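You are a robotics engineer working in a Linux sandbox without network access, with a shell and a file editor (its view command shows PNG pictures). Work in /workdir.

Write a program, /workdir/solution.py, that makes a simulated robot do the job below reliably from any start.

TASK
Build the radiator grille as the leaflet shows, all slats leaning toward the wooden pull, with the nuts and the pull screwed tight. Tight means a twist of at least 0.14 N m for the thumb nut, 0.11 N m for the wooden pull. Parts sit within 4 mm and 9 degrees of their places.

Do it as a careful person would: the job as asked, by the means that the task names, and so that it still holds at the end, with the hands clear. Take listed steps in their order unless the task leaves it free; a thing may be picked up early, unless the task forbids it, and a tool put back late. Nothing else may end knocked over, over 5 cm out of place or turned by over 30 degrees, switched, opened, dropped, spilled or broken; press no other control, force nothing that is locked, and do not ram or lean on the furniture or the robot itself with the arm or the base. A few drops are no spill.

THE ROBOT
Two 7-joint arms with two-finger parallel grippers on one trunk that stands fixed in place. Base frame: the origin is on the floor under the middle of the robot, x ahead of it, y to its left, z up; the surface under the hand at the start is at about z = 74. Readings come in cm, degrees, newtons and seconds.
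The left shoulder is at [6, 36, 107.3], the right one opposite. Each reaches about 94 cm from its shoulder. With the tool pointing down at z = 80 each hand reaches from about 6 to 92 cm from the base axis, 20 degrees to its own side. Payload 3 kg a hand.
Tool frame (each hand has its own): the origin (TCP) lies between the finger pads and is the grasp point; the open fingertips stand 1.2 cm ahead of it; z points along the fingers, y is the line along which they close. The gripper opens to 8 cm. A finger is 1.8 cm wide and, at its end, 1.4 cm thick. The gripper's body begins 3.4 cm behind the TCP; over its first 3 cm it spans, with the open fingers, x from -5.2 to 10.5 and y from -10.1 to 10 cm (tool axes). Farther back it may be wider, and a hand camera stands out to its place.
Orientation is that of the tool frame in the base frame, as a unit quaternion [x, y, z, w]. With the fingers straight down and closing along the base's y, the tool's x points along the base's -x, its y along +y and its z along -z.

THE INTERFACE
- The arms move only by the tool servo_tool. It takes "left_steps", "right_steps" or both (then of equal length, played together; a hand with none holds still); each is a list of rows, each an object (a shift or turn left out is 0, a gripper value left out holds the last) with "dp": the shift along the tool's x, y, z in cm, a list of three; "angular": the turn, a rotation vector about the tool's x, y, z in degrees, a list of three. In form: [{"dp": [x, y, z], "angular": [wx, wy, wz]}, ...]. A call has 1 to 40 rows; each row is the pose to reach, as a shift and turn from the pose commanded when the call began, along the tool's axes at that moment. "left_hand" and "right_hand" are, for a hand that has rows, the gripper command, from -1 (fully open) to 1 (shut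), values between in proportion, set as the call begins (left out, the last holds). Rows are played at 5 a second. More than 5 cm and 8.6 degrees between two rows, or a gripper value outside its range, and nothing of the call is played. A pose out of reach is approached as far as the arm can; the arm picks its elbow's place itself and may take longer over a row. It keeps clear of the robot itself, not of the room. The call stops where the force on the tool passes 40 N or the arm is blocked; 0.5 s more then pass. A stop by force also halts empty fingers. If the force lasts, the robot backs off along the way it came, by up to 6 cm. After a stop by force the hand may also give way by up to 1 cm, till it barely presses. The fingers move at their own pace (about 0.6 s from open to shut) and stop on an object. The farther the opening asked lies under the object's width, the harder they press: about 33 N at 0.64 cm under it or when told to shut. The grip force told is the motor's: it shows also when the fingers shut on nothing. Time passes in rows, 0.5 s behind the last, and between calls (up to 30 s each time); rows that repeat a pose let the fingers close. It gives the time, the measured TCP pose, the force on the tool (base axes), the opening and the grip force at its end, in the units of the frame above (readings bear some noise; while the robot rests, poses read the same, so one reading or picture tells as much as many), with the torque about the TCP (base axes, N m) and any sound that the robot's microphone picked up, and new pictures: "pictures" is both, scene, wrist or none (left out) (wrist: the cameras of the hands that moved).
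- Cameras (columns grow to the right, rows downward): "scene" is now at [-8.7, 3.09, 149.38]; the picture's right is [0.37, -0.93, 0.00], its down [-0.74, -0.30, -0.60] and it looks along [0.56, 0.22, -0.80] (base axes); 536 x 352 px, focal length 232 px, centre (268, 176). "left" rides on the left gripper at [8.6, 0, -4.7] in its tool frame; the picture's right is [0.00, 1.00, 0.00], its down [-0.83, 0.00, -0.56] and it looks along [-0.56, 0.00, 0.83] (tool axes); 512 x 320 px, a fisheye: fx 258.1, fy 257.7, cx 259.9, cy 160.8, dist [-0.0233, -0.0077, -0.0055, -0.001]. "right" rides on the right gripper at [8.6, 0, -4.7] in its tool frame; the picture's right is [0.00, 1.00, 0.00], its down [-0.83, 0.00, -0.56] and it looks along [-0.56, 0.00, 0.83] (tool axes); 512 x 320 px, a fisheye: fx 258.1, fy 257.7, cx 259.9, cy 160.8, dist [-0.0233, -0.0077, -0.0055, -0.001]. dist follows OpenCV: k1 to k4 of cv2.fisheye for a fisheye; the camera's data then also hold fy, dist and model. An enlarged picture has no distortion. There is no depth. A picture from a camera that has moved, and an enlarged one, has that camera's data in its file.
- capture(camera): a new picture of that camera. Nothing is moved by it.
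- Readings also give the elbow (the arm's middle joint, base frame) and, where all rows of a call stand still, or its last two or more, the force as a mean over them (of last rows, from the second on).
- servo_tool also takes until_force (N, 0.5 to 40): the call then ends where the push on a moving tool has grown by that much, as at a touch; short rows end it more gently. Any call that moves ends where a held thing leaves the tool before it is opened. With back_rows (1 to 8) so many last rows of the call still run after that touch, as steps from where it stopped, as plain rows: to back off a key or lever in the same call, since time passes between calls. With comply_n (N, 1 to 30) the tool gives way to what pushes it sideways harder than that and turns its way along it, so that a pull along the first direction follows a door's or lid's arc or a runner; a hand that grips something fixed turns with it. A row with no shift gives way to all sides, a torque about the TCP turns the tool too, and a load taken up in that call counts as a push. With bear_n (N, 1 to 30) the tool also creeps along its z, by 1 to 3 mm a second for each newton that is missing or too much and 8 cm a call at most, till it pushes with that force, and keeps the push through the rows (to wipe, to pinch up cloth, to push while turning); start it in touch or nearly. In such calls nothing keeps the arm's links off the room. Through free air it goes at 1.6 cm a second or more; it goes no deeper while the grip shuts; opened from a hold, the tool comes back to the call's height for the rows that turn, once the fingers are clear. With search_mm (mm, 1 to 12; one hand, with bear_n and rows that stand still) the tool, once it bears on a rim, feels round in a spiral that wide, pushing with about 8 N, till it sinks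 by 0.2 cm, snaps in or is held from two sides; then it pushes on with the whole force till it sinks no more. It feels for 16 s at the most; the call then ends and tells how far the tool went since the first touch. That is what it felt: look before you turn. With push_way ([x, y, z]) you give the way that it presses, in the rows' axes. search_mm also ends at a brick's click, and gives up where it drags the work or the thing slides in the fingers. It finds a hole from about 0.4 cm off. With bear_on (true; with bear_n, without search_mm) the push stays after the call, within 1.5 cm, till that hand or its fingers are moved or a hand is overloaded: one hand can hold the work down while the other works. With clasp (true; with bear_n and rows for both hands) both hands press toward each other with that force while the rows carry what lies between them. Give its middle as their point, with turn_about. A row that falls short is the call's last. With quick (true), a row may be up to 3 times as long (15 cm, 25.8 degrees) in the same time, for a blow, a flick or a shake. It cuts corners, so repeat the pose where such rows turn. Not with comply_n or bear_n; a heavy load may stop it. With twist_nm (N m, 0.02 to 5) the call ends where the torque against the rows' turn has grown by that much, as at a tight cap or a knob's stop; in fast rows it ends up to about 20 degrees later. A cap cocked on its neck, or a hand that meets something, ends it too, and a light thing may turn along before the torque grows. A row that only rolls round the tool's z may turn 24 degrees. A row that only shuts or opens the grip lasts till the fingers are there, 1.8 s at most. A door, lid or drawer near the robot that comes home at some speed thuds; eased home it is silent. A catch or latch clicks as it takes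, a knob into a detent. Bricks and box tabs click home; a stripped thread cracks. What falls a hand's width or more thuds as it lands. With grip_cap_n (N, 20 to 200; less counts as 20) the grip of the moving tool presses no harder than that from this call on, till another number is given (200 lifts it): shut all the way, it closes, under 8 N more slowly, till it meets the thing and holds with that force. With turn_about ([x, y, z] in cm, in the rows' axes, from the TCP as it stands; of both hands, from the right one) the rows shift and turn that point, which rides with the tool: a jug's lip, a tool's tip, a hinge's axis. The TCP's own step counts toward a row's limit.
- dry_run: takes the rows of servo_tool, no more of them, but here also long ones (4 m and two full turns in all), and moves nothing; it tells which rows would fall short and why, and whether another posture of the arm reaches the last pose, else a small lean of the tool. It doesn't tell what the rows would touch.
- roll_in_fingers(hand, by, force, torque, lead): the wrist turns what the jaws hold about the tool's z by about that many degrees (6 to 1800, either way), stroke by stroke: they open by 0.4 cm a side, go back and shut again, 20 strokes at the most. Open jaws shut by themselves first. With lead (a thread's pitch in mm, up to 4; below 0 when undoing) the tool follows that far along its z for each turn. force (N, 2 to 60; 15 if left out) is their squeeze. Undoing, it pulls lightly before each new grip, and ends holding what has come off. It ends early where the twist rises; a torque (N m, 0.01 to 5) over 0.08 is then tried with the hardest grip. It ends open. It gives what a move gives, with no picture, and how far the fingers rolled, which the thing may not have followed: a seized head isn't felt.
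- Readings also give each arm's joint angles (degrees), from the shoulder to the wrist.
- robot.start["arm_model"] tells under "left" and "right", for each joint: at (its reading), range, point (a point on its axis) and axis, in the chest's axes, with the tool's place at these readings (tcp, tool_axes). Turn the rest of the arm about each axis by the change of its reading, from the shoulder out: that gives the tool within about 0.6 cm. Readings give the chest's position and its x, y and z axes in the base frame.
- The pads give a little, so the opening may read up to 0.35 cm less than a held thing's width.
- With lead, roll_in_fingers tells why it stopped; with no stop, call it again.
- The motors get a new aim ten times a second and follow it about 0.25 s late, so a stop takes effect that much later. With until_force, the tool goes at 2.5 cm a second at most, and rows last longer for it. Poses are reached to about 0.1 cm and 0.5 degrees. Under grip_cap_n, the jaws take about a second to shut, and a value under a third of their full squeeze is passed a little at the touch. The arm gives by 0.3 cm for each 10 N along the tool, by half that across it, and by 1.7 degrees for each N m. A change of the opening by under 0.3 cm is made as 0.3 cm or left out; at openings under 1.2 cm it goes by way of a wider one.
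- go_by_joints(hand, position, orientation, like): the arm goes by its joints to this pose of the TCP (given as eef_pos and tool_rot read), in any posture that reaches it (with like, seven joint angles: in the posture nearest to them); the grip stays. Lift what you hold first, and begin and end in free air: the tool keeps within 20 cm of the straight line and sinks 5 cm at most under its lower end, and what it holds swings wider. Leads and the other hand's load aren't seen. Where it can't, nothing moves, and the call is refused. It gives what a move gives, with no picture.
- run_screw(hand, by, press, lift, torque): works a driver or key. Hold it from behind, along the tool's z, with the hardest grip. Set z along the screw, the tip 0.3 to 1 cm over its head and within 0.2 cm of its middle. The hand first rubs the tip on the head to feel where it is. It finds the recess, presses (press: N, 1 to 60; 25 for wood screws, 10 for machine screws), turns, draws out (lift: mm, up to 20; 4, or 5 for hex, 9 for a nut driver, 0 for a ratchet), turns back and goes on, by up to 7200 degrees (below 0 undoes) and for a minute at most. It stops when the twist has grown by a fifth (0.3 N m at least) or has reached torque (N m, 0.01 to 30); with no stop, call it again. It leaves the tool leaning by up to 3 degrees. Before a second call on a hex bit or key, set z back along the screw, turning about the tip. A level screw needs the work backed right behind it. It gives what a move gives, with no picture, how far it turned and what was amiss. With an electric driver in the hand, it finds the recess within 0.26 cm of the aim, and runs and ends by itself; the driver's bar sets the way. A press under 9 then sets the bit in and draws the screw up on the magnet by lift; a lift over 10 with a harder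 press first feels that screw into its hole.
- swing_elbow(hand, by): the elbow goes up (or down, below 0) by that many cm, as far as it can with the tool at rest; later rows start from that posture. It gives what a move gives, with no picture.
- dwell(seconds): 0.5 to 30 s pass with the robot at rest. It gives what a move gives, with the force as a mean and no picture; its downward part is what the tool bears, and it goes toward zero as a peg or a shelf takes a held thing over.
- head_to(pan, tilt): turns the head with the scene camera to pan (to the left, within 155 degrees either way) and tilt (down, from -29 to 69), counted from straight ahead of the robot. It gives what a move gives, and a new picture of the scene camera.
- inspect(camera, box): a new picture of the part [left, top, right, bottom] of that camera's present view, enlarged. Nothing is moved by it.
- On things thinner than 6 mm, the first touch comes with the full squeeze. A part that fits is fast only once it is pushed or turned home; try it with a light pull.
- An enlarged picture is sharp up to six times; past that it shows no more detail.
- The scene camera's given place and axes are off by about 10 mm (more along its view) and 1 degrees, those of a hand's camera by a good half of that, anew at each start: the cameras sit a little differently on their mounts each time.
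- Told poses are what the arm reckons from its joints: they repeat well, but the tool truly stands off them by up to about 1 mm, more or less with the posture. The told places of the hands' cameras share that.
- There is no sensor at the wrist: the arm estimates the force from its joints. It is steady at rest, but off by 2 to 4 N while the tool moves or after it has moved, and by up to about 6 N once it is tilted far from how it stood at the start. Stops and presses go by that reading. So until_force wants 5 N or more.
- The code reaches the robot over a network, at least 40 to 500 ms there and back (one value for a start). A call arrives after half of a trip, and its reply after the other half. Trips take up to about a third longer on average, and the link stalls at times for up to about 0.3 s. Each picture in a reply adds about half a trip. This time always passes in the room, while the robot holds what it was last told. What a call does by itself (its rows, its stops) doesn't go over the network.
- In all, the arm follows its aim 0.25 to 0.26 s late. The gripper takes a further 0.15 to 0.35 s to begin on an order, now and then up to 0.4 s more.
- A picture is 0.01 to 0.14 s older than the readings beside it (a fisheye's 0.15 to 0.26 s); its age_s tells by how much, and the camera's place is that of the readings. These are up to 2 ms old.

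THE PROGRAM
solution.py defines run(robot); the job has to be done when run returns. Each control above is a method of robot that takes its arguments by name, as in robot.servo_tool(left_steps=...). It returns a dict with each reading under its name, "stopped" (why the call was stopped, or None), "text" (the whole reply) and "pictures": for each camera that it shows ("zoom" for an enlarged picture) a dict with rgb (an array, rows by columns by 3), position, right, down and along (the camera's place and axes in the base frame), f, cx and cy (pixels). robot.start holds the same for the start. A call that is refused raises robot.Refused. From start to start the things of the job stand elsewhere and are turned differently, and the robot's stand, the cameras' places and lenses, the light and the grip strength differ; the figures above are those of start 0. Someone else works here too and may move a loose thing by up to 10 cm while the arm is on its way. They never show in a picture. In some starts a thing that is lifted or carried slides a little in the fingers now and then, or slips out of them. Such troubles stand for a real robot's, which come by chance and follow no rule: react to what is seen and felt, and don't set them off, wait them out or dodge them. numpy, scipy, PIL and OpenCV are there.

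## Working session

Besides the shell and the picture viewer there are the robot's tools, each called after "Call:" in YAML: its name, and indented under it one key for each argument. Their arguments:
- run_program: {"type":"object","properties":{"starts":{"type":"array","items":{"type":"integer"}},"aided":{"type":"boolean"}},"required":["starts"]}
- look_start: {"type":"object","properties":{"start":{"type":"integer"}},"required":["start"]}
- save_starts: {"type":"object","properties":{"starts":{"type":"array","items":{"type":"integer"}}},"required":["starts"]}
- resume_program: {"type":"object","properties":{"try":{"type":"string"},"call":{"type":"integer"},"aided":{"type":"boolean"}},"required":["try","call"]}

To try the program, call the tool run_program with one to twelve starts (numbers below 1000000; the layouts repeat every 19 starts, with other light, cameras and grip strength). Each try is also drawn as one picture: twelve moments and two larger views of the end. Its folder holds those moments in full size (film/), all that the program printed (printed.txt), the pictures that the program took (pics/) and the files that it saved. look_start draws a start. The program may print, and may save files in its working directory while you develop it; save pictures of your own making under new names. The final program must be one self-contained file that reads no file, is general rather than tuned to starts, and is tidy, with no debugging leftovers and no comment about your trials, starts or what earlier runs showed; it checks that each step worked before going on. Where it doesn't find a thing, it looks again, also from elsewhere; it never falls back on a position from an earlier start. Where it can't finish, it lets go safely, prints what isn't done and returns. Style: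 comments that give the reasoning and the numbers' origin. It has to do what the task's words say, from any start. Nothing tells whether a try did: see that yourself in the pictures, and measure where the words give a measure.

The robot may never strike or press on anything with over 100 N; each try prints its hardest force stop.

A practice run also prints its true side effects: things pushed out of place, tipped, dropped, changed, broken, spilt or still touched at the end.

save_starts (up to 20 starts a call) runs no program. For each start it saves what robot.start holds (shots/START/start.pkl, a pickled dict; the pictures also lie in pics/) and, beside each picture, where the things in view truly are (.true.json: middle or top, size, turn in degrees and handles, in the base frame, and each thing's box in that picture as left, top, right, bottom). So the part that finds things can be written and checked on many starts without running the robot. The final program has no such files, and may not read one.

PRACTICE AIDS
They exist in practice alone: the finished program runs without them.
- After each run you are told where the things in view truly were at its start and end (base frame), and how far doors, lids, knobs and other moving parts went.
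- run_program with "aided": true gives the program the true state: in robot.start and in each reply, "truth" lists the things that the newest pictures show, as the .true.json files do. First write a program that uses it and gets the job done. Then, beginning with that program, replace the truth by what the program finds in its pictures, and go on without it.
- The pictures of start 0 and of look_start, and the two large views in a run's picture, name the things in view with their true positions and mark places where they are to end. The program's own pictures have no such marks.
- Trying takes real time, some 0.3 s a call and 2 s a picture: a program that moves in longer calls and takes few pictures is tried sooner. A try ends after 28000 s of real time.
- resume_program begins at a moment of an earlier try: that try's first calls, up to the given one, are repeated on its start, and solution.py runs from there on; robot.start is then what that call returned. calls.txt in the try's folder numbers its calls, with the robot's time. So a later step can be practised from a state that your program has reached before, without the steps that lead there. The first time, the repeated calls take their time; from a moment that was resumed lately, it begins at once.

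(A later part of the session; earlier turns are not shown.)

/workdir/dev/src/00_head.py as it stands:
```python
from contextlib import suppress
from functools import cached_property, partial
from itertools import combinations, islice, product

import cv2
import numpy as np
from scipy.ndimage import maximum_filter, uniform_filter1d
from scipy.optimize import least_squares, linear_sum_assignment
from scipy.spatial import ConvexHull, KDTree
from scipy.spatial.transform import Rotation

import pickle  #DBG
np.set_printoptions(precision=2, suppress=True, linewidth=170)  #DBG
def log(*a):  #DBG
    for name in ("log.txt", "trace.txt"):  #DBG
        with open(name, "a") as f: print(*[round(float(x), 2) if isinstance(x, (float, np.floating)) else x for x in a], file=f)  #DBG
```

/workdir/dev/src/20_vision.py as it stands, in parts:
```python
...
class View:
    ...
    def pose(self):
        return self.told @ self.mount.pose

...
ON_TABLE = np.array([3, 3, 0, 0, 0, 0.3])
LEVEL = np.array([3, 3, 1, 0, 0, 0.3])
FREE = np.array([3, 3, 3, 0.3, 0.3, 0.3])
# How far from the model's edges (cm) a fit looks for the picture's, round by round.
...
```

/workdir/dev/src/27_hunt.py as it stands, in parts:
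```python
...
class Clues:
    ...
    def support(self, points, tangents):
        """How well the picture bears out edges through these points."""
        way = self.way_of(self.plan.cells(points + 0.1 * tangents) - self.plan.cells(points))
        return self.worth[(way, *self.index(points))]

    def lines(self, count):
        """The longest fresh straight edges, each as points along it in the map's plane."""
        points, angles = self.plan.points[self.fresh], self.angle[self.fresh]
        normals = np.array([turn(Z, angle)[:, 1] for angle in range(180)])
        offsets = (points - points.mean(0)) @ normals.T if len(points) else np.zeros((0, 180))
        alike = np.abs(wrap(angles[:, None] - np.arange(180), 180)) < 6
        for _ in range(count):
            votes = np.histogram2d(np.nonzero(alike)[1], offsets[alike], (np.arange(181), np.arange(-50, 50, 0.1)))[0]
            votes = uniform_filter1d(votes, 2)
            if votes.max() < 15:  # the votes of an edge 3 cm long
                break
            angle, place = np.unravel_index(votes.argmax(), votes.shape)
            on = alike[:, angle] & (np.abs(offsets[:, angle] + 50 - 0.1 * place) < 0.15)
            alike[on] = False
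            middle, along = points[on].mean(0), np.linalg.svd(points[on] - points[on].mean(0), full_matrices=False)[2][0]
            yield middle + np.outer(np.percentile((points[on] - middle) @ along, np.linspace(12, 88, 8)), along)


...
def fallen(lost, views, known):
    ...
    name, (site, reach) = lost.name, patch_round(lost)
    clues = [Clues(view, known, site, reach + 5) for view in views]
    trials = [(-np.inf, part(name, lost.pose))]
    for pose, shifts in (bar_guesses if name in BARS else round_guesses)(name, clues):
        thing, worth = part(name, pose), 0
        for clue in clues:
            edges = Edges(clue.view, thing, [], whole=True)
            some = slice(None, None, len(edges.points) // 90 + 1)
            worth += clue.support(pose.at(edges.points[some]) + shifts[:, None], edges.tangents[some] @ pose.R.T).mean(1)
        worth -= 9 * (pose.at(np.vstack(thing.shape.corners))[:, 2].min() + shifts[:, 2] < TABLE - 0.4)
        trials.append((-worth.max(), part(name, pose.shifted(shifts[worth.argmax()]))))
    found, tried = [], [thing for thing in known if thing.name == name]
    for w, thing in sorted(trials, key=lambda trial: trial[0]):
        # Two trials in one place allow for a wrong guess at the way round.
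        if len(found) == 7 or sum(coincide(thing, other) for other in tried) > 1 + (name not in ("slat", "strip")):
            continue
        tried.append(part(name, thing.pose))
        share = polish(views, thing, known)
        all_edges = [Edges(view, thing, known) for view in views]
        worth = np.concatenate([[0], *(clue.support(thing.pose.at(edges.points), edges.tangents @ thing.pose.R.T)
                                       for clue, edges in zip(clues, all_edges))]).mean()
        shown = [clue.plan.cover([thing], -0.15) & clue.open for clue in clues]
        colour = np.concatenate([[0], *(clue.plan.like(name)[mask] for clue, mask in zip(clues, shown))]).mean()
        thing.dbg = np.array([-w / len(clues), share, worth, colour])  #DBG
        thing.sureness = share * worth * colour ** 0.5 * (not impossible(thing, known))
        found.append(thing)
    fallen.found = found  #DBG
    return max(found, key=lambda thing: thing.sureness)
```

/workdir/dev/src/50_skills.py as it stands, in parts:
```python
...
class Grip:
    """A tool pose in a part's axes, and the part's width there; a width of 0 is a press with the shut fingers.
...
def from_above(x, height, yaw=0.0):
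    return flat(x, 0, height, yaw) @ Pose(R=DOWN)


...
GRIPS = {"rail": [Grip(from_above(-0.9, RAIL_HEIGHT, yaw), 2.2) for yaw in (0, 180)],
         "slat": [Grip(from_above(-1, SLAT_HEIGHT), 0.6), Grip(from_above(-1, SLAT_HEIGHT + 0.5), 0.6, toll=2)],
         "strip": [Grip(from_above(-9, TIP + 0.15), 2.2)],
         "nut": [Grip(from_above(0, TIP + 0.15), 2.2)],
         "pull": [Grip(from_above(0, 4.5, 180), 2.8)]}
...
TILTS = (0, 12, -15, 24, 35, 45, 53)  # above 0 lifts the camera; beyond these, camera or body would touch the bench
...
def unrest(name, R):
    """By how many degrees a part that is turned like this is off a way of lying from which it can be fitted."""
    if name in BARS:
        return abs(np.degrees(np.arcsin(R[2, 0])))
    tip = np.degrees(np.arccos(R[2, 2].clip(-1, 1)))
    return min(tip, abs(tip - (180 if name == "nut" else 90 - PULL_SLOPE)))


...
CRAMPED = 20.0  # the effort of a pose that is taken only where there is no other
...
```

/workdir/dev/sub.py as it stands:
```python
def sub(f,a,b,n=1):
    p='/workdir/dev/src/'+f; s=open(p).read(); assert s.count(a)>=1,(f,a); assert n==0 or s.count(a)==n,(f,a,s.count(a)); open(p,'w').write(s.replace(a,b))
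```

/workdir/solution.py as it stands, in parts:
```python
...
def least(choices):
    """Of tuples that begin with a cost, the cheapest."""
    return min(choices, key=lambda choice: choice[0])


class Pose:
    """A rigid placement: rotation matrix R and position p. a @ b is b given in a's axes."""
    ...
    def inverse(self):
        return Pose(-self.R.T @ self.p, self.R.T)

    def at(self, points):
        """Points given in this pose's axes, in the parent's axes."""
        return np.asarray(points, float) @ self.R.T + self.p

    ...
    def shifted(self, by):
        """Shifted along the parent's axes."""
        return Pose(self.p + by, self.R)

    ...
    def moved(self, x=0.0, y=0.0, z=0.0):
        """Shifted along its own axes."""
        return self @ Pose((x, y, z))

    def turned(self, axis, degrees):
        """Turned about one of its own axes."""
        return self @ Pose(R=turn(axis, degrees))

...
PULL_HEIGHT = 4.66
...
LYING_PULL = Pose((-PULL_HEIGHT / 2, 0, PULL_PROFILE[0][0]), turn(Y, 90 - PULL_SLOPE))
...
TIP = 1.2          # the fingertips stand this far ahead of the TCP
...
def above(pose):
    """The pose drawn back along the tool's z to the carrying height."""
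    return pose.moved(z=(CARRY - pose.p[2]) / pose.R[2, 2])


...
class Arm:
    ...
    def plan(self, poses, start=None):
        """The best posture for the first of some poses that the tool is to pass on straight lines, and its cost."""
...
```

```bash
cd /workdir/dev; cat src/50_skills.py
```

```text
# ----------------------------------------------------------------------------------------------
# Where the parts go, and how they can be held
# ----------------------------------------------------------------------------------------------

def slat_seat(k):
    middle = Pose((slot_middle(k, 1.74), 0, FRAME_BED + 1.74), turn(Y, LEAN))  # its lower corner on the slot's floor
    return middle.turned(Z, 90).moved(z=-SLAT_HEIGHT / 2)


# The places in the frame, in the leaflet's order. The slats go in from the end far from the pull.
SEATS = {"rail": [flat(0, side * STUD_Y, FRAME_BED) for side in (-1, 1)],
         "slat": [slat_seat(k) for k in range(SLOTS)],
         "strip": [flat(0, side * STUD_Y, FRAME_BED + RAIL_HEIGHT) for side in (-1, 1)],
         "nut": [flat(end * STUD_X, side * STUD_Y, FRAME_BED + RAIL_HEIGHT + STRIP_HEIGHT)
                 for end in (-1, 1) for side in (-1, 1)],
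         "pull": [flat(PULL_STUD_X, 0, FRAME_BED)]}


def symmetry(name, step, flips):
    """The turns that leave a part as it was: about its z by steps, and upside down."""
    middle = SHAPES[name].middle
    return [Pose(middle).turned(X, flip).turned(Z, yaw).moved(*-middle) for flip in flips for yaw in range(0, 360, step)]


SYMMETRY = {"rail": [Pose()], "strip": symmetry("strip", 180, (0, 180)), "slat": symmetry("slat", 180, (0, 180)),
            "nut": symmetry("nut", 30, (0, 180)), "pull": symmetry("pull", 30, [0])}


class Grip:
    """A tool pose in a part's axes, and the part's width there; a width of 0 is a press with the shut fingers.

    With then, the other hand takes over by that grip. The toll counts against a grip when one is chosen.
    A part that lies askew may turn in the jaws, down to its narrowest.
    """

    def __init__(self, pose, width, then=None, toll=0.0, narrowest=None):
        self.pose, self.width, self.then, self.toll = pose, width, then, toll
        self.narrowest, self.opening = min(narrowest or width, width), width + 0.8 if width else 0.0


def from_above(x, height, yaw=0.0):
    return flat(x, 0, height, yaw) @ Pose(R=DOWN)


# The grips by which parts are fitted. The fingertips stay clear of what is under or beside the part in its
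# seat. A rail is held by a tooth; slat and strip so that an end shows in the hand's camera, and a slide with it.
# A slat's second, higher grip clears one that has fallen flat beside it.
GRIPS = {"rail": [Grip(from_above(-0.9, RAIL_HEIGHT, yaw), 2.2) for yaw in (0, 180)],
         "slat": [Grip(from_above(-1, SLAT_HEIGHT), 0.6), Grip(from_above(-1, SLAT_HEIGHT + 0.5), 0.6, toll=2)],
         "strip": [Grip(from_above(-9, TIP + 0.15), 2.2)],
         "nut": [Grip(from_above(0, TIP + 0.15), 2.2)],
         "pull": [Grip(from_above(0, 4.5, 180), 2.8)]}


def from_the_side(name, bite, side=1):
    """A grip on a bar that lies on its side, 8 cm along from its first grip, with the fingers bite cm over it."""
    _, half_width, height = SHAPES[name].bounds[1]
    then = GRIPS[name][0]
    pose = Pose((then.pose.p[0] + 8, side * (half_width + TIP - bite), height / 2), turn(X, side * 90))
    return Grip(pose, height, then, toll=4 * max(0, 1 - bite))


# A part that lies the wrong way up is taken by one hand and handed to the other, a rail on its back twice.
# The cameras point away from each other, which leaves about 1.5 cm between the hands.
TURNING_GRIPS = {"rail": [from_the_side("rail", 1.6), from_the_side("rail", 1.6, -1),
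                          Grip(flat(-0.9, 0, 0.3, 180), 2.2, from_the_side("rail", 1.6))],
                 "slat": [from_the_side("slat", 1.0), from_the_side("slat", 0.45)],
                 "strip": [from_the_side("strip", 1.6), from_the_side("strip", 0.9)],
                 "nut": [],
                 "pull": [Grip(LYING_PULL.inverse() @ from_above(0.85 - PULL_HEIGHT / 2, TIP + 0.2), 2.2, *GRIPS["pull"])]}
# A nut is turned over between hands that nearly face each other, with their fingers crosswise.
NUT_OVER = Grip(GRIPS["nut"][0].pose, 2.2, Grip(flat(0, 0, NUT_HEIGHT / 2, 90).turned(Y, 24).moved(z=-0.7), 2.2))

TILTS = (0, 12, -15, 24, 35, 45, 53)  # above 0 lifts the camera; beyond these, camera or body would touch the bench


def askew(tilt, lean=0.0):
    """The hand pointing down, then tilted about the line of its fingers, and leaning so as to lift one of them."""
    return from_above(0, 0).turned(Y, tilt).turned(X, lean)


def fingertips(opening):
    """The corners of each finger's end, in the tool's axes; the first two are those of its pad."""
    return np.array([[(x, side * (opening / 2 + y), TIP) for y in (0, 1.4) for x in (-0.9, 0.9)] for side in (-1, 1)])


def footings(thing):
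    """Level poses at places along a part, each with a toll and, in its axes, the part's top 2 cm between the pads."""
    axis = thing.pose.R[:, 0 if thing.name in BARS else 2]
    shares = {"nut": [0], "pull": [-0.35, 0.35]}.get(thing.name, [0, -0.2, 0.2, -0.35, 0.35])
    for place, yaw in product(thing.pose.at(thing.shape.along(shares)), range(0, 360, 15 if abs(axis[2]) > 0.95 else 90)):
        spot = flat(*place, heading(axis) + yaw)
        slab = spot.local(thing.skin)
        slab = slab[(np.abs(slab[:, :2]) < (0.9, 4.5)).all(1)]
        yield 0.4 * np.linalg.norm(place - thing.middle), spot, slab[slab[:, 2] > slab[:, 2].max() - 2]


def makeshifts(thing):
    """Grips for a part however it lies, by which to bring it to a free spot; failing those, presses to drag it by."""
    narrowest = np.ptp(thing.shape.bounds, axis=0).min()
    for toll, spot, slab in footings(thing):
        spot, (_, right, _), (_, left, top) = thing.pose.inverse() @ spot, slab.min(0), slab.max(0)
        width, crest = left - right, slab[slab[:, 2] > top - 0.15].mean(0)
        # The pads have to reach down to the widest part. A nut that is held by its faces can't be laid flat.
        bites = [bite for bite in (1.8, 1.4, 1.0, 0.7, 0.45)
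                 if width < 6 and np.ptp(slab[slab[:, 2] > top - bite + 0.2, 1]) > width - 0.15]
        toll += 5 * (thing.name == "nut" and width < 2)
        for tilt, lean in product(TILTS, (0, -10, 10, -20, 20)):
            hand, more = askew(tilt, lean), toll + abs(tilt) / 15 + abs(lean) / 4
            higher_tip = hand.at(fingertips(width)[:, :2])[..., 2].min(1).max()
            for bite in bites if abs(lean) < 15 else ():
                pose = spot @ hand.shifted((0, (left + right) / 2, top - bite - higher_tip))
                yield Grip(pose, width, toll=10 + more + 2 * (1.8 - bite), narrowest=narrowest)
            tips = hand.at(np.vstack(fingertips(0)))
            yield Grip(spot @ hand.shifted(crest - tips[tips[:, 2] < tips[:, 2].min() + 0.1].mean(0)), 0, toll=24 + more)


def unrest(name, R):
    """By how many degrees a part that is turned like this is off a way of lying from which it can be fitted."""
    if name in BARS:
        return abs(np.degrees(np.arcsin(R[2, 0])))
    tip = np.degrees(np.arccos(R[2, 2].clip(-1, 1)))
    return min(tip, abs(tip - (180 if name == "nut" else 90 - PULL_SLOPE)))


# ----------------------------------------------------------------------------------------------
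# Getting a part into the right hand
# ----------------------------------------------------------------------------------------------

CRAMPED = 20.0  # the effort of a pose that is taken only where there is no other
# A part shifts along the pads and turns about the line between them. Across them it only seems to, by the
# camera's own error, which then applies to the frame in the same picture too.
IN_HAND = np.array([0.5, 0.3, 0.3, 0.005, 0.05, 0.01])
SLIDES = [Pose(), *(Pose((x, 0, z), turn(Y, tilt)) for x, z, tilt in product((-0.25, 0.25), (-0.2, 0.2), (-3, 3)))]


class Handler:
    def __init__(self, robot):
        self.body = Body(robot)
        self.bench = Bench(self.body)
        self.piece = None  # the part that is being worked on
        self.spoilt = []   # tool poses at which a grip has failed or a drag has been tried

    def effort(self, arm, thing, pose, grip):
        """How awkward it is to take a thing, or let it go, at a pose; infinite where it can't be done."""
        tool = pose @ grip.pose
        if tool.R[2, 2] > -0.55:  # if the hand leans farther, the wrist is down among the things on the bench
            return np.inf
        room = self.bench.clearance(tool, grip.opening, [thing])
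        if room < -0.3:  # the hand's boxes are about that much larger than the hand
            return np.inf
        failures = sum(np.less(tool.apart(tried), (0.8, 12)).all() for tried in self.spoilt)
        return arm.plan([above(tool), tool])[1] + 10 * max(0, 0.5 - room) + CRAMPED * (room < 0) + grip.toll + 8 * failures

    def easiest(self, arm, thing, pose, grip):
        """Of the poses that are as good as this one for the thing, the (effort, pose) that suits the arm best."""
        return least((self.effort(arm, thing, pose @ same, grip), pose @ same) for same in SYMMETRY[thing.name])

    def choose(self, things, seats):
        """Shares the things out among the seats, and returns the easiest pair as (thing, way).

        The way is (effort, arm, grip, the thing's pose, its place); its effort is infinite where no hand reaches both.
        """
        frame, ways = self.bench.frame.pose, [[(np.inf,)] * len(seats) for _ in things]
        for arm, grip in product(self.body.arms, GRIPS[things[0].name]):
            takes = [self.easiest(arm, thing, thing.pose, grip) for thing in things]
            puts = [self.easiest(arm, things[0], frame @ seat, grip) for seat in seats]
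            for (i, (take, pose)), (k, (put, place)) in product(enumerate(takes), enumerate(puts)):
                ways[i][k] = least([ways[i][k], (take + put, arm, grip, pose, place)])
        pairs = zip(*linear_sum_assignment([[min(way[0], 200) for way in row] for row in ways]))
        return min(((things[i], ways[i][k]) for i, k in pairs), key=lambda pair: pair[1][0])

    def fetch(self, name, seats):
        """Gets a part into a hand that can fit it in one of the seats. Returns that arm and the seat."""
        frame = self.bench.frame
        for leg in range(6):
            if not self.bench.waiting(name):
                self.piece = part(name, Pose(MIDDLE))
                self.bench.search(name)
            things = self.bench.uppermost(name)
            self.piece, (effort, *way) = self.choose(things, seats)
            if effort < (np.inf if leg else CRAMPED):
                arm, grip, self.piece.pose, place = way
                log("choose", arm.side, name, self.piece.pose.p, round((self.piece.pose @ grip.pose).yaw), "place", place.p, round((place @ grip.pose).yaw), "cost", effort)  #DBG
                seat = frame.pose.inverse() @ place
                self.take(arm, self.piece, grip)
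                return arm, seat
            effort, self.piece, *way = least(self.any_way(thing) for thing in things)
            if effort == np.inf:
                raise Trouble(f"no hand can get at the {name}")
            arm, grip, self.piece.pose = way
            log("somehow", arm.side, name, self.piece.middle, "up", self.piece.pose.R[2], "tool z", (self.piece.pose @ grip.pose).R[:, 2], "width", grip.width, "then", grip.then is not None, "toll", grip.toll, "cost", effort)  #DBG
            if grip.width:
                self.take(arm, self.piece, grip)
                while arm.grip.then:
                    arm = self.hand_over(arm)
                if arm.grip in GRIPS[name]:
                    effort, place = least(self.easiest(arm, self.piece, frame.pose @ seat, arm.grip) for seat in seats)
                    if effort < np.inf:
                        return arm, frame.pose.inverse() @ place
                self.set_down(arm)
            else:
                self.drag(arm, self.piece, grip)
            if grip not in GRIPS[name]:
                self.bench.seek(self.piece)
        raise Trouble(f"no hand reaches both the {name} and its place")

    def any_way(self, thing):
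        """For a part that has to be turned, freed or passed to the other arm: (effort, it, arm, grip, its pose)."""
        options = [(grip, thing.pose @ same) for grip in GRIPS[thing.name] + TURNING_GRIPS[thing.name]
                   for same in SYMMETRY[thing.name]] + [(grip, thing.pose) for grip in makeshifts(thing)]
        best, way_out = (np.inf, thing), self.bench.way_out(thing)
        for (grip, pose), arm in product(sorted(options, key=lambda option: option[0].toll), self.body.arms):
            if best[0] < grip.toll + 3 * (grip.toll > 5):  # no easier one is to come
                break
            effort = self.effort(arm, thing, pose, grip)
            if effort < best[0] and not grip.width:
                effort = max(effort, self.effort(arm, thing, pose.shifted(way_out), grip))
            best = least([best, (effort, thing, arm, grip, pose)])
        return best

    def approach(self, arm, thing, grip):
        """Brings the fingers close over a part, and looks from there and on the way where just it lies."""
        arm.other.park()
        arm.travel(above(thing.pose @ grip.pose).moved(x=2), thing.pose @ grip.pose)
        arm.set_opening(grip.opening)
        self.sight(thing, arm.look(corners_of([thing], 2)), ON_TABLE, 0.6)
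        arm.slide((thing.pose @ grip.pose).moved(z=-2.5))
        self.sight(thing, arm.look(), ON_TABLE / 30, 0.3)
        self.spoilt.append(thing.pose @ grip.pose)

    def sight(self, thing, view, spread, doubt):
        if not self.bench.refit([view], thing, spread, doubt):
            raise Trouble(f"the {thing.name} isn't where it was seen")

    def take(self, arm, thing, grip):
        self.approach(arm, thing, grip)
        if not arm.reach(thing.pose @ grip.pose):
            raise Trouble(f"the fingers met something on the way down to the {thing.name}")
        self.grasp(arm, thing, grip)
        self.spoilt.pop()
        arm.rise()
        self.check_load(arm)

    def drag(self, arm, thing, grip):
        """Presses on a part with the shut fingers, which cling better than the bench, and draws it into the open."""
        way = self.bench.way_out(thing)
        self.approach(arm, thing, grip)
        arm.slide((thing.pose @ grip.pose).shifted(0.7 * Z))
        arm.feel((thing.pose @ grip.pose).shifted(-0.5 * Z), TOUCH, 0.15)
        arm.servo([arm.aim.shifted(way * share - 0.15 * Z) for share in np.linspace(0, 1, 14)])  # that makes 5 N
        log("  dragged", way, arm.force)  #DBG
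        thing.pose = thing.pose.shifted(way)
        arm.slide(arm.aim.shifted(Z), 0.5)

    def grasp(self, arm, thing, grip, leeway=0.15):
        arm.set_opening(0)
        if not self.holds(arm, grip, leeway):
            raise Trouble(f"the fingers shut to {arm.opening} cm, which isn't the {thing.name}'s width")
        arm.load, arm.grip, arm.hold = thing, grip, arm.pose.inverse() @ thing.pose

    @staticmethod
    def holds(arm, grip, leeway=0.15):
        return grip.narrowest - 0.45 < arm.opening < grip.width + leeway  # the pads give, so it reads a little less

    def check_load(self, arm):
        if not self.holds(arm, arm.grip):
            raise Trouble(f"the fingers stand at {arm.opening} cm: the {arm.load.name} isn't held as it was")

    def look_at_load(self, arm, grille=False):
        """Sees how the part sits in the fingers; with the grille in the same picture, the camera's errors cancel."""
        view, thing = arm.look(), arm.load
        self.check_load(arm)
        before, held = self.bench.frame.pose, arm.hold  #DBG
        share = best_fit([view], thing, [arm.pose @ slide @ arm.hold for slide in SLIDES], IN_HAND, [], arm.pose)
        if share < MATCH:
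            raise Trouble(f"the {thing.name} has shifted in the fingers")
        arm.hold = arm.pose.inverse() @ thing.pose
        shares = fit([view], [self.bench.grille()], self.bench.things, reaches=ROUGH) if grille else [1]
        log("  load", share, shares[0], "frame moved", (self.bench.frame.pose.p - before.p)[:2], self.bench.frame.pose.yaw - before.yaw, "slid", arm.hold.p - held.p, np.degrees(Rotation.from_matrix(arm.hold.R @ held.R.T).as_rotvec()))  #DBG
        if shares[0] < MATCH:
            raise Trouble("the frame isn't where it was seen")

    def let_go(self, arm):
        arm.load = None
        arm.set_opening(arm.grip.opening)
        arm.slide(arm.aim.moved(z=-3))

    def hand_over(self, giver):
        """The hands meet in a V over the middle of the bench. Returns the arm that has the part afterwards."""
        taker, thing, grip = giver.other, giver.load, giver.grip.then
        tools = giver.grip.pose, grip.pose
        level = Rotation.align_vectors([-Z], [unit(tools[0].R[:, 2] + tools[1].R[:, 2])])[0].as_matrix()
        choices = [(np.inf,)]
        height = CARRY + (12 if giver.grip is NUT_OVER else 2)  # the flatter the V, the lower the hands' bodies hang
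        for x, yaw in product((46, 54), range(0, 360, 20)):
            pose = flat(x, 0, height, yaw) @ Pose(R=level)
            giving, give = giver.plan([pose @ tools[0]])
            taking, take = taker.plan([(pose @ tools[1]).moved(z=-9), pose @ tools[1]])
            if give + take < np.inf:
                gap = giver.balls(giving).gaps(taker.balls(taking).centres[Chain.ARM], Chain.RADII[Chain.ARM]).min()
                choices.append((give + take + max(0, 12 - gap), pose))
        effort, *pose = least(choices)
        if effort == np.inf:
            raise Trouble("the hands can't meet")
        log("hand over", pose[0].p, "cost", effort)  #DBG
        giver.travel(pose[0] @ tools[0])
        taker.set_opening(grip.opening + (thing.name in BARS))  # a bar may have sagged in the giver's fingers
        taker.travel((thing.pose @ grip.pose).moved(z=-9), thing.pose @ grip.pose)
        self.look_at_load(giver)
        goal = thing.pose @ grip.pose
        taker.slide(goal.moved(z=-3.5))
        if not taker.reach(goal):
            raise Trouble(f"the {taker.side} hand met something on its way to the {thing.name}")
        self.grasp(taker, thing, grip, leeway=0.8)  # the part can't turn flat to the pads till the giver lets go
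        self.let_go(giver)
        giver.slide(giver.aim.moved(z=-6))
        giver.park()
        self.check_load(taker)
        return taker

    def set_down(self, arm):
        """Lays the load on a free spot of the bench, if possible one where either hand can take it."""
        thing, held, choices = arm.load, Grip(arm.hold.inverse(), arm.grip.width), [(np.inf,)]
        # The hand's tilt levels a bar; it tips a nut on its rim, or the pull on its head, so far that they fall over.
        hand = min(map(askew, range(min(TILTS), max(TILTS) + 1)), key=lambda hand: unrest(thing.name, hand.R @ arm.hold.R))
        rest = part(thing.name, hand @ arm.hold)
        lowest = min(rest.skin[:, 2].min(), hand.at(fingertips(held.opening))[..., 2].min() - 0.2)
        for pose in islice(self.bench.free_spots(thing, rest.pose.shifted(-np.r_[rest.middle[:2], lowest])), 0, 700, 7):
            effort, lying = self.effort(arm, thing, pose, held), settled(part(thing.name, pose))
            if effort < np.inf:
                effort += sum(min(20, *(self.easiest(either, thing, lying, grip)[0] for grip in
                                        GRIPS[thing.name] + TURNING_GRIPS[thing.name])) for either in self.body.arms)
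                choices.append((effort, pose, lying))
            if least(choices)[0] < 8 + len(choices) / 2:
                break
        effort, *way = least(choices)
        if effort == np.inf:
            raise Trouble(f"there is no free spot for the {thing.name}")
        goal = way[0] @ held.pose
        log("set down", thing.name, way[0].p, way[0].yaw, "tool z", goal.R[:, 2], "cost", effort, len(choices))  #DBG
        arm.other.park()
        arm.travel(above(goal), goal)
        arm.slide(goal.shifted(2 * Z))
        arm.feel(goal.shifted(-0.3 * Z), TOUCH, 0.3)
        self.let_go(arm)
        thing.pose = way[1]
```

```bash
cd /workdir/dev; cat src/60_fitter.py src/90_debug.py
```

```text
# ----------------------------------------------------------------------------------------------
# Building the grille
# ----------------------------------------------------------------------------------------------

TORQUES = {"nut": 0.2, "pull": 0.17}  # N m: what the task asks for, and 0.06 for the error of the reading
ONTO_THREAD = 0.42                    # a nut or the pull slips this far onto its stud before the thread takes
STROKE = 170                          # degrees that the hand turns before it takes a new grip
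TRIES = 10                            # mishaps in a row before giving up
PRESS = 15.0                          # N that take a bar down over studs that rub
# How far a bar is lowered over its studs before it is looked at. A rail, 3 cm thick, jams if it tips by 4 degrees.
JUST_ON = {"rail": 0.8, "strip": 1.3}
# Where the end of a bar that missed its stud is tried next, along and across: by most of a hole's play at a time.
NUDGES = [(0, 0), (0, 0.15), (0, -0.15), (0.15, 0), (-0.15, 0), (0, 0.3), (0, -0.3)]


def stud_tip(name, seat):
    """How far a part's stud stands out of its seat."""
    return (PULL_STUD_TOP if name == "pull" else STUD_TOP) - seat.p[2]


class Fitter(Handler):
    def __init__(self, robot):
        super().__init__(robot)
        self.slack = []  # (thing, seat) for what sits on its stud but isn't tight yet

    def free_seats(self, name):
        frame = self.bench.frame
        taken = [frame.pose.local(thing.pose.p)[:2] for thing in self.bench.fitted if thing.name == name]
        return [seat for seat in SEATS[name] if all(np.linalg.norm(seat.p[:2] - spot) > 1 for spot in taken)]

    def next_seats(self):
        """The kind of part whose turn it is and the seats that it may go to, or nothing when all are in."""
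        for name in SEATS:
            seats = self.free_seats(name)
            if seats:
                return name, seats[:1] if name == "slat" else seats
        return ()

    def build(self):
        self.find_the_work()
        mishaps = 0
        while self.slack or self.next_seats():
            try:
                if mishaps:
                    self.recover()
                if self.slack:
                    self.tighten()
                elif self.next_seats():
                    self.fit_part(*self.next_seats())
                mishaps = 0
                if sum(t.name in ("slat",) for t in self.bench.fitted) in (0, 5, 11): dump(self, "s%d.pkl" % self.body.calls)  #DBG
            except Trouble as trouble:
                mishaps += 1
                log("TROUBLE", self.body.clock, trouble); dump(self, "t%d.pkl" % self.body.calls); [arm.look() for arm in self.body.arms if arm.aim.p[2] < 110]  #DBG
                if mishaps == TRIES:
                    raise
                print(f"Looking again, as {trouble}.")

    def find_the_work(self):
        for pan, tilt in (14, 50), (0, 45), (30, 50):
            try:
                return self.bench.get_bearings(pan, tilt)
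            except Trouble as trouble:
                print(f"Looking from elsewhere, as {trouble}.")
        raise Trouble("the work can't be made out")

    def free_hands(self):
        """Opens an empty hand and draws it back; sets down what a hand still holds."""
        for arm in sorted(self.body.arms, key=lambda arm: arm.load is not None):
            if arm.load is not None and arm.opening > 0.25:
                self.set_down(arm)
            elif arm.aim.apart(arm.home)[0] > 1:
                arm.load = None
                if arm.opening > 0.25:
                    arm.set_opening(min(arm.opening + 0.8, 8))
                arm.slide(arm.aim.moved(z=-3))
            arm.park()

    def recover(self):
        """Frees the hands and looks where things are. The part may have got into its place after all."""
        bench, thing = self.bench, self.piece
        self.free_hands()
        if self.slack:
            self.count_out()
        views, found = bench.survey(thing), thing.pose
        name, seats = self.next_seats()
        for seat, same in product(seats, SYMMETRY[name]) if thing.name == name and views else ():
            place, lying = bench.frame.pose @ seat, found @ same
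            thread = stud_tip(name, seat) - ONTO_THREAD if name in TORQUES else 0.0
            height = place.local(lying.p)[2].clip(0, thread)
            if np.less(place.moved(z=height).apart(lying), (0.8, 20)).all():
                # What is well down on its thread mustn't be lifted, whatever the closer check makes of it.
                if self.sits(views, thing, seat.shifted(height * Z)) or height < thread / 2 and thing in bench.loose:
                    log("counted in", name, height)  #DBG
                    thing.pose = place  # how many turns it has left isn't known, so none is made without feeling
                    return self.count_in(thing, seat)
                thing.pose = found

    def count_in(self, thing, seat):
        self.bench.forget(thing)
        self.bench.fitted.append(thing)
        if thing.name in TORQUES:
            self.slack.append((thing, seat))

    def count_out(self):
        thing, _ = self.slack.pop()
        self.bench.fitted.remove(thing)
        self.bench.loose.append(thing)

    def fit_part(self, name, seats):
        arm, seat = self.fetch(name, seats)
        thing, frame = arm.load, self.bench.frame
        arm.travel(above(frame.pose @ seat @ arm.grip.pose), frame.pose @ seat @ arm.grip.pose)
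        self.look_at_load(arm, grille=True)
        put = self.into_slots if name == "slat" else self.onto_thread if name in TORQUES else self.over_studs
        height = put(arm, seat)
        self.let_go(arm)
        if name == "strip":
            self.press_far_end(arm, seat)
        self.confirm(arm, thing, seat.shifted(height * Z))
        self.count_in(thing, seat)

    def into_slots(self, arm, seat):
        """Slides a slat in along its lean, and lifts it by as much as the fingers need to open."""
        bench, slat = self.bench, arm.load
        for _ in range(3):
            goal = bench.frame.pose @ seat @ arm.hold.inverse()
            arm.slide(goal.moved(z=-3.4))
            short = self.bear(arm, goal)
            log("  short", short)  #DBG
            if 0.12 < short < 1.2:  # the frame's lips leave its ends 0.17 cm of play, and one may stand on a lip
                arm.servo([arm.aim.moved(x, 0, 0.1) for x in 0.4 * np.sin(np.arange(1, 13) * np.pi / 6)])
                short = self.bear(arm, goal)
                log("  shaken", short)  #DBG
            if short < 0.3:
                early = next((back for back in np.arange(max(short, 0.1), 0.7, 0.1)
                              if bench.clearance(goal.moved(z=-back), arm.grip.opening, [slat]) > 0.3), 0.7)
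                arm.slide(goal.moved(z=-early))
                return 0.0
            arm.slide(goal.moved(z=-6))
            self.look_at_load(arm, grille=True)
        raise Trouble(f"the slat stays {short:.1f} cm short of its place")

    @staticmethod
    def bear(arm, goal):
        """Advances along the tool's z to a touch, or a little past the goal. Returns how far short of that it is."""
        arm.feel(goal.moved(z=0.25), TOUCH, 0.3)
        return -goal.local(arm.pose.p)[2]

    def over_studs(self, arm, seat):
        """Lowers a rail or a strip over its two studs."""
        frame, bar, tip = self.bench.frame, arm.load, stud_tip(arm.load.name, seat)
        missed, aside, ahead = np.ones(2, bool), np.zeros(2), 0.0
        for along, across in NUDGES:
            if missed.all():
                ahead = along
            elif along:  # with one end on, the other can be off only across
                continue
            aside[missed] = across
            nudge = flat(ahead, aside.mean(), 0, heading((2 * STUD_X, aside[0] - aside[1])))
            goal = frame.pose @ seat @ nudge @ arm.hold.inverse()
            arm.slide(goal.shifted((tip + 0.6) * Z))
            arm.feel(goal.shifted((tip - JUST_ON[bar.name]) * Z), TOUCH, 0.2)
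            # An end that misses its stud tips the bar in the fingers with too little force to be felt, and
            # farther down the other end would jam. So there is a look when it is just on.
            self.look_at_load(arm)
            ends = bar.pose.at([(STUD_X, 0, 0), (-STUD_X, 0, 0)])[:, 2] - TABLE - STUD_TOP
            log("  ends", ends, arm.force)  #DBG
            missed = ends > -0.5 * JUST_ON[bar.name]
            if not missed.any():
                break
            arm.slide(arm.aim.shifted(3 * Z), 1.0)
            self.look_at_load(arm, grille=True)
        else:
            raise Trouble(f"the {bar.name} doesn't go onto its studs")
        for _ in range(4):
            arm.feel(goal.shifted(-0.3 * Z), PRESS, 0.3)
            log("  short", arm.pose.p[2] - goal.p[2], arm.force)  #DBG
            if arm.pose.p[2] - goal.p[2] < 0.3:
                break
            # It rubs. Shrinking circles leave the frame with its studs in the middle of the holes.
            self.spiral(arm, np.linspace(0.25, 0.05, 16))
        return 0.0

    def press_far_end(self, arm, seat):
        """A strip is held near one end, and is light enough for the other to stay hanging on its stud."""
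        spot = self.bench.frame.pose @ seat @ from_above(12, STRIP_HEIGHT + TIP)
        _, goal = least((arm.plan([above(goal), goal], arm.joints)[1], goal)
                        for goal in (spot.turned(Z, yaw) for yaw in range(0, 360, 90)))
        arm.travel(above(goal), goal)
        arm.slide(goal.moved(z=-1.5), opening=0)
        arm.feel(goal.moved(z=0.3), 10, 0.3)
        log("  pressed", arm.pose.p[2] - goal.p[2], arm.force)  #DBG

    def onto_thread(self, arm, seat):
        """Sets a nut or the pull on its stud. Returns how far above its seat it is then."""
        name = arm.load.name
        tip = stud_tip(name, seat)
        goal = self.bench.frame.pose @ seat.shifted((tip - ONTO_THREAD) * Z) @ arm.hold.inverse()
        arm.slide(goal.shifted(Z))
        for reach in 0.2, 0.3, 0.4, 0.5:
            arm.feel(goal.shifted(-0.5 * Z), TOUCH, 0.15)
            short = arm.pose.p[2] - goal.p[2]
            log("  short", short, arm.force)  #DBG
            if short < -0.3 and name == "nut":  # its two faces look alike, but the thread takes from one alone
                arm.grip = NUT_OVER
                self.hand_over(arm)
                raise Trouble("the nut slid down its stud and had to be turned over")
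            # Heights are known to about a millimetre, so in doubt it feels round for the hole once.
            if short < (0.08 if reach == 0.2 else ONTO_THREAD / 2):
                return tip - ONTO_THREAD
            self.spiral(arm, np.r_[np.linspace(0.08, reach, 16), np.linspace(reach, 0.05, 8)], press=0.15)
        raise Trouble(f"the {name} doesn't go onto its stud")

    @staticmethod
    def spiral(arm, radii, press=0.0):
        """Circles about the tool's axis, 8 rows a round. The arm gives 0.15 cm for a press of 5 N."""
        middle, angles = arm.aim, np.arange(len(radii)) * np.pi / 4
        arm.servo([*(middle.moved(r * np.cos(a), r * np.sin(a), press) for r, a in zip(radii, angles)), middle])

    def confirm(self, arm, thing, seat):
        """Looks whether a part that has been let go is in its seat."""
        arm.slide(above(arm.aim).moved(x=2))
        thing.pose = self.bench.frame.pose @ seat
        views = [arm.look(corners_of([thing], 7) if thing.name in TORQUES else None)]
        # The height of a bar's ends shows only from the side, a slat's from the side that it leans away from.
        # A second view also settles any doubt about a nut or the pull.
        if thing.name in BARS or not self.sits(views, thing, seat):
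            yaw = self.bench.frame.pose.yaw if thing.name == "slat" else wrap(self.bench.frame.pose.yaw + 90, 180)
            arm.travel(arm.viewpoint(thing.pose.p, 22, yaw, 0))
            if not self.sits([*views, arm.look()], thing, seat):
                raise Trouble(f"the {thing.name} doesn't sit in its place")

    def sits(self, views, thing, seat):
        """Whether the views show a part within the 4 mm and, by a margin, the 9 degrees that are allowed."""
        bench = self.bench
        thing.pose = bench.frame.pose @ seat
        fit(views, [bench.grille(thing)], bench.things, reaches=ROUGH)
        place = bench.frame.pose @ seat
        share, = fit(views, [Group([thing], FREE / 10)], bench.others(thing))
        if share < 0.85 and len(views) > 1:  # it may have stuck on its way in, at one end or both
            stuck = [place.moved(z=up).turned(Y, tilt * up) for up in (0.5, 1.0, 2.0) for tilt in (0, -3, 3)]
            share = best_fit(views, thing, [thing.pose, *stuck], FREE / 5, bench.others(thing))
        offsets = place.local(thing.spine) - thing.shape.spine
        if thing.name in TORQUES:  # a stud keeps it more nearly centred than the pictures tell, and it can't be too low
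            offsets = np.c_[offsets[:, :2] / 2, offsets[:, 2].clip(0)]
        off = np.linalg.norm(offsets, axis=1).max()
        log("  confirm", len(views), share, bench.frame.pose.local(thing.pose.p) - seat.p, place.apart(thing.pose)[1], "off", off)  #DBG
        if share < (MATCH if len(views) > 1 else 0.85) or off > 0.38 or place.apart(thing.pose)[1] > 8:
            return False
        thing.pose = place
        return True

    def plan_strokes(self, arm, goal, opening):
        """The tool's pose in the middle of the widest stroke that there is room for, and that stroke's angle."""
        joints, cost = arm.plan([above(goal), goal])
        if cost == np.inf:
            raise Trouble(f"the {arm.side} hand can't reach {goal.p.round()}")
        # The servo shares a roll among the joints, which swings the elbow by about 0.08 cm a degree.
        elbow_room = self.body.room.gaps(arm.balls(joints).centres[Chain.ELBOW], Chain.RADII[Chain.ELBOW]).min()
        widest = np.clip(2 * (elbow_room - 2) / 0.08, 60, STROKE) // 10
        # Turns that leave the last joint 40 degrees short of its ends, the middle of its range first.
        turns = arm.chain.roll_sense * (arm.chain.limits[6].mean() - joints[6]) + np.arange(-120, 121, 10)
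        low_things = self.bench.others(*self.body.room.leaflets)
        free = np.array([self.bench.clearance(goal.turned(Z, angle), opening, low_things) > 0.3 for angle in turns])
        for steps in range(int(widest), 2, -1):
            for first in sorted(range(len(turns) - steps), key=lambda k: abs(2 * k + steps - len(turns))):
                middle = goal.turned(Z, turns[first] + 5 * steps)
                if free[first:first + steps + 1].all() and arm.plan([above(middle), middle])[1] < np.inf:
                    return middle, 10.0 * steps
        raise Trouble("there is no room to turn the hand")

    def tighten(self):
        """Spins a nut or the pull down in long strokes, and has the robot feel its way through the last turn."""
        (thing, seat), = self.slack
        frame, (grip,) = self.bench.frame, GRIPS[thing.name]
        ways = [(*self.easiest(arm, thing, frame.pose @ seat, grip), arm) for arm in self.body.arms]
        *_, place, arm = least((effort - 3 * (arm.pose.p[2] < 110), place, arm) for effort, place, arm in ways)  # one may be there
        # The pads are long enough for the whole way down, so every stroke starts at the same height.
        goal = (place @ grip.pose).shifted(0.1 * Z)
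        middle, stroke = self.plan_strokes(arm, goal, grip.opening + 0.5)
        arm.other.park()
        arm.travel(above(middle), middle)
        arm.set_opening(grip.opening)
        arm.slide(middle.moved(z=-3))
        if not arm.reach(middle):
            raise Trouble(f"the fingers met something on the way down to the {thing.name}")
        start, pitch = middle.turned(Z, -stroke / 2), THREAD_MM / 10
        turns = (frame.pose.local(thing.pose.p)[2] - seat.p[2]) / pitch
        log("  turns", turns, "stroke", stroke, self.body.clock)  #DBG
        for _ in range(int((min(turns, 6) - 1) * 360 / stroke)):
            arm.roll_to(start)
            arm.set_opening(0)
            if arm.opening < grip.width / 2:
                raise Trouble(f"the fingers shut to {arm.opening} cm: the {thing.name} isn't on its stud")
            arm.roll(stroke, pitch * stroke / 360)
            thing.pose = thing.pose.moved(z=-pitch * stroke / 360)
            arm.set_opening(grip.opening)
        for _ in range(int(8 * 360 / stroke)):
            arm.roll_to(start)
            arm.slide(start)
            reply = self.body.call("roll_in_fingers", hand=arm.side, by=stroke, force=15,
                                   torque=TORQUES[thing.name], lead=THREAD_MM)
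            arm.aim = arm.pose
            self.body.trace("   rolled", arm.pose.p, arm.joints, reply["stopped"])  #DBG
            if "rose to the torque" in reply["text"]:
                break
            if reply["stopped"]:
                raise Trouble(reply["stopped"])
        else:  # then it isn't on the thread, and is taken off again
            self.count_out()
            thing.pose = arm.pose @ grip.pose.inverse()
            self.grasp(arm, thing, grip)
            raise Trouble(f"the {thing.name} doesn't get tight")
        arm.grip = grip
        self.let_go(arm)
        self.confirm(arm, thing, seat)
        self.slack.clear()

    def undone(self):
        counts = {name: len(self.free_seats(name)) for name in SEATS}
        return [*(f"tightening the {thing.name}" for thing, _ in self.slack),
                *(f"fitting {count} x {name}" for name, count in counts.items() if count)]


def run(robot):
    fitter = Fitter(robot)
    try:
        fitter.build()
    except Trouble as trouble:
        print(f"Giving up, as {trouble}. Not done: {', '.join(fitter.undone())}.")
    else:
        print("The grille is built; the nuts and the pull are tight.")
    with suppress(Trouble):
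        fitter.free_hands()
    print("clock", fitter.body.clock, "calls", fitter.body.calls)  #DBG
def dump(B, name):  #DBG
    import io  #DBG
    class P(pickle.Pickler):  #DBG
        def persistent_id(self, o):  #DBG
            if o is B.body.robot: return ('robot',)  #DBG
            if isinstance(o, Shape):  #DBG
                for k, v in SHAPES.items():  #DBG
                    if v is o: return ('shape', k)  #DBG
            if isinstance(o, type) and globals().get(o.__name__) is o: return ('class', o.__name__)  #DBG
            if isinstance(o, np.ndarray) and o.ndim == 3 and o.size > 100000: return ('image', o.shape)  #DBG
    with open(name, 'wb') as f: P(f, 2).dump(B)  #DBG
def undump(f, robot):  #DBG
    class U(pickle.Unpickler):  #DBG
        def persistent_load(self, k):  #DBG
            return robot if k[0] == 'robot' else SHAPES[k[1]] if k[0] == 'shape' else globals()[k[1]] if k[0] == 'class' else np.zeros(k[1], np.float32)  #DBG
    return U(f).load()  #DBG
def resume(robot, path):  #DBG
    F = undump(open(path, 'rb'), robot)  #DBG
    F.body.call('dwell', seconds=0.5)  #DBG
    return F  #DBG
```

```bash
cd /workdir/dev; cp -r src src_bak8; python3 - <<'E'
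from sub import sub
sub('00_head.py', '''from contextlib import suppress
from functools import cached_property, partial
''', '''"""Builds the radiator grille: two rails over the frame's studs, eleven slats leaning toward the pull,
two cover strips, four thumb nuts and the wooden pull, in the leaflet's order.

Every part is a small edge model that is fitted to the cameras' pictures: on the bench, again in the
fingers, and once more in its seat. The cameras' mounts are first learnt on the frame. Whatever fails a
check raises Trouble; the hands are then freed, the bench is looked over anew, and the work goes on
from what is seen. Lengths are in cm and angles in degrees, unless a comment says otherwise.
"""

from contextlib import suppress
from functools import cached_property
''')
sub('00_head.py', '''from scipy.spatial.transform import Rotation

import pickle  #DBG''', '''from scipy.spatial.transform import Rotation

import pickle  #DBG''')
sub('20_vision.py', '''LEVEL = np.array([3, 3, 1, 0, 0, 0.3])
''', '')
sub('27_hunt.py', '''            middle, along = points[on].mean(0), np.linalg.svd(points[on] - points[on].mean(0), full_matrices=False)[2][0]
''', '''            middle = points[on].mean(0)
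            along = np.linalg.svd(points[on] - middle, full_matrices=False)[2][0]
''')
sub('27_hunt.py', '''            worth += clue.support(pose.at(edges.points[some]) + shifts[:, None], edges.tangents[some] @ pose.R.T).mean(1)
''', '''            points, tangents = pose.at(edges.points[some]), edges.tangents[some] @ pose.R.T
            worth += clue.support(points + shifts[:, None], tangents).mean(1)
''')
sub('27_hunt.py', '''    for w, thing in sorted(trials, key=lambda trial: trial[0]):
''', '''    for _, thing in sorted(trials, key=lambda trial: trial[0]):
''')
sub('27_hunt.py', '''np.array([-w / len(clues), share, worth, colour])  #DBG''', '''np.array([-_ / len(clues), share, worth, colour])  #DBG''')
sub('50_skills.py', '''    return [Pose(middle).turned(X, flip).turned(Z, yaw).moved(*-middle) for flip in flips for yaw in range(0, 360, step)]
''', '''    return [Pose(middle).turned(X, flip).turned(Z, yaw).moved(*-middle)
            for flip, yaw in product(flips, range(0, 360, step))]
''')
sub('50_skills.py', '''                 "pull": [Grip(LYING_PULL.inverse() @ from_above(0.85 - PULL_HEIGHT / 2, TIP + 0.2), 2.2, *GRIPS["pull"])]}
''', '''                 "pull": [Grip(LYING_PULL.inverse() @ from_above(0.85 - PULL_HEIGHT / 2, TIP + 0.2), 2.2,
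                               *GRIPS["pull"])]}
''')
sub('50_skills.py', '''    for place, yaw in product(thing.pose.at(thing.shape.along(shares)), range(0, 360, 15 if abs(axis[2]) > 0.95 else 90)):
''', '''    yaws = range(0, 360, 15 if abs(axis[2]) > 0.95 else 90)
    for place, yaw in product(thing.pose.at(thing.shape.along(shares)), yaws):
''')
sub('50_skills.py', '''            yield Grip(spot @ hand.shifted(crest - tips[tips[:, 2] < tips[:, 2].min() + 0.1].mean(0)), 0, toll=24 + more)
''', '''            lowest = tips[tips[:, 2] < tips[:, 2].min() + 0.1].mean(0)
            yield Grip(spot @ hand.shifted(crest - lowest), 0, toll=24 + more)
''')
sub('50_skills.py', '''        return arm.plan([above(tool), tool])[1] + 10 * max(0, 0.5 - room) + CRAMPED * (room < 0) + grip.toll + 8 * failures
''', '''        tightness = 10 * max(0, 0.5 - room) + CRAMPED * (room < 0)
        return arm.plan([above(tool), tool])[1] + tightness + grip.toll + 8 * failures
''')
sub('50_skills.py', '''        hand = min(map(askew, range(min(TILTS), max(TILTS) + 1)), key=lambda hand: unrest(thing.name, hand.R @ arm.hold.R))
''', '''        hands = map(askew, range(min(TILTS), max(TILTS) + 1))
        hand = min(hands, key=lambda tilted: unrest(thing.name, tilted.R @ arm.hold.R))
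''')
sub('60_fitter.py', '''        *_, place, arm = least((effort - 3 * (arm.pose.p[2] < 110), place, arm) for effort, place, arm in ways)  # one may be there
''', '''        # A hand that is still down at the work is preferred.
        _, place, arm = least((effort - 3 * (arm.pose.p[2] < 110), place, arm) for effort, place, arm in ways)
''')
E
python3 build.py --final; cd ..; awk 'length>120{print FILENAME": "FNR": "length}' solution.py
python3 - <<'E'
import ast,re,collections
src=open('/workdir/solution.py').read()
t=ast.parse(src)
names=collections.Counter(re.findall(r'[A-Za-z_][A-Za-z_0-9]*',src))
defs=set()
for n in ast.walk(t):
    if isinstance(n,(ast.FunctionDef,ast.ClassDef)): defs.add(n.name)
    elif isinstance(n,ast.Name) and isinstance(n.ctx,ast.Store): defs.add(n.id)
    elif isinstance(n,ast.Attribute) and isinstance(n.ctx,ast.Store): defs.add(n.attr)
    elif isinstance(n,ast.alias): defs.add((n.asname or n.name).split('.')[0])
print([d for d in defs if names[d]<2])
# locals stored but never loaded
for f in ast.walk(t):
    if isinstance(f,ast.FunctionDef):
        st={n.id for n in ast.walk(f) if isinstance(n,ast.Name) and isinstance(n.ctx,ast.Store)}|{a.arg for a in f.args.args}
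        ld={n.id for n in ast.walk(f) if isinstance(n,ast.Name) and isinstance(n.ctx,ast.Load)}
        u=st-ld-{'_','self'}
        if u: print(f.name,u)
# undefined globals
import builtins
allst={n.id for n in ast.walk(t) if isinstance(n,ast.Name) and isinstance(n.ctx,ast.Store)}|defs|{a.arg for n in ast.walk(t) if isinstance(n,ast.arguments) for a in n.args+[x for x in (n.vararg,n.kwarg) if x]}|{n.name for n in ast.walk(t) if isinstance(n,ast.ExceptHandler)}
print({n.id for n in ast.walk(t) if isinstance(n,ast.Name)}-allst-set(dir(builtins)))
E
grep -n -B3 -A0 '^# -----' solution.py | grep -v -- '-----' | head -80; wc solution.py
```

```text
['pixels_per_cm', '__matmul__']
find_leaflets {'count'}
rectangles {'columns', 'rows'}
set()
18-from scipy.spatial import ConvexHull, KDTree
19-from scipy.spatial.transform import Rotation
20-
22-# Poses
--
100-    return Pose((x, y, z), turn(Z, yaw))
101-
102-
104-# Shapes: what a camera can see of a part (its edges) and what the part hides (convex solids)
--
253-
254-def box_distance(points, low, high):
255-    return beyond_faces(np.maximum(low - points, points - high))
257-# The kit, in cm, as measured in enlarged pictures. Each part's origin is the middle of its
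258-# underside, with x along its length. The frame's +x points to the pull, a rail's the way it leans.
--
415-    return Thing(name, SHAPES[name], pose)
416-
417-
419-# Pictures, and fitting shapes to their edges
--
656-    misses(least_squares(misses, np.zeros(12), loss="soft_l1").x)
657-
658-
660-# Finding things
--
850-    return np.median(fronts), np.percentile(lefts, 80)
851-
852-
854-# Finding a part that has fallen, and may lie any way up on anything
--
1070-        found.append(thing)
1071-    return max(found, key=lambda thing: thing.sureness)
1072-
1074-# Kinematics. The robot keeps its arms off itself but not off the room, so postures are chosen here.
--
1156-        return np.minimum(joints - self.limits[:, 0], self.limits[:, 1] - joints)
1157-
1158-
1160-# Moving the arms and taking pictures
--
1478-        return self.picture("scene", self.mount, [arm.balls() for arm in self.arms], points)
1479-
1480-
1482-# What lies where
--
1795-        return least(choices)[1]
1796-
1797-
1799-# Where the parts go, and how they can be held
--
1924-    return min(tip, abs(tip - (180 if name == "nut" else 90 - PULL_SLOPE)))
1925-
1926-
1928-# Getting a part into the right hand
--
2143-        thing.pose = way[1]
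2144-
2145-
2147-# Building the grille
  2469  16027 130099 solution.py
```

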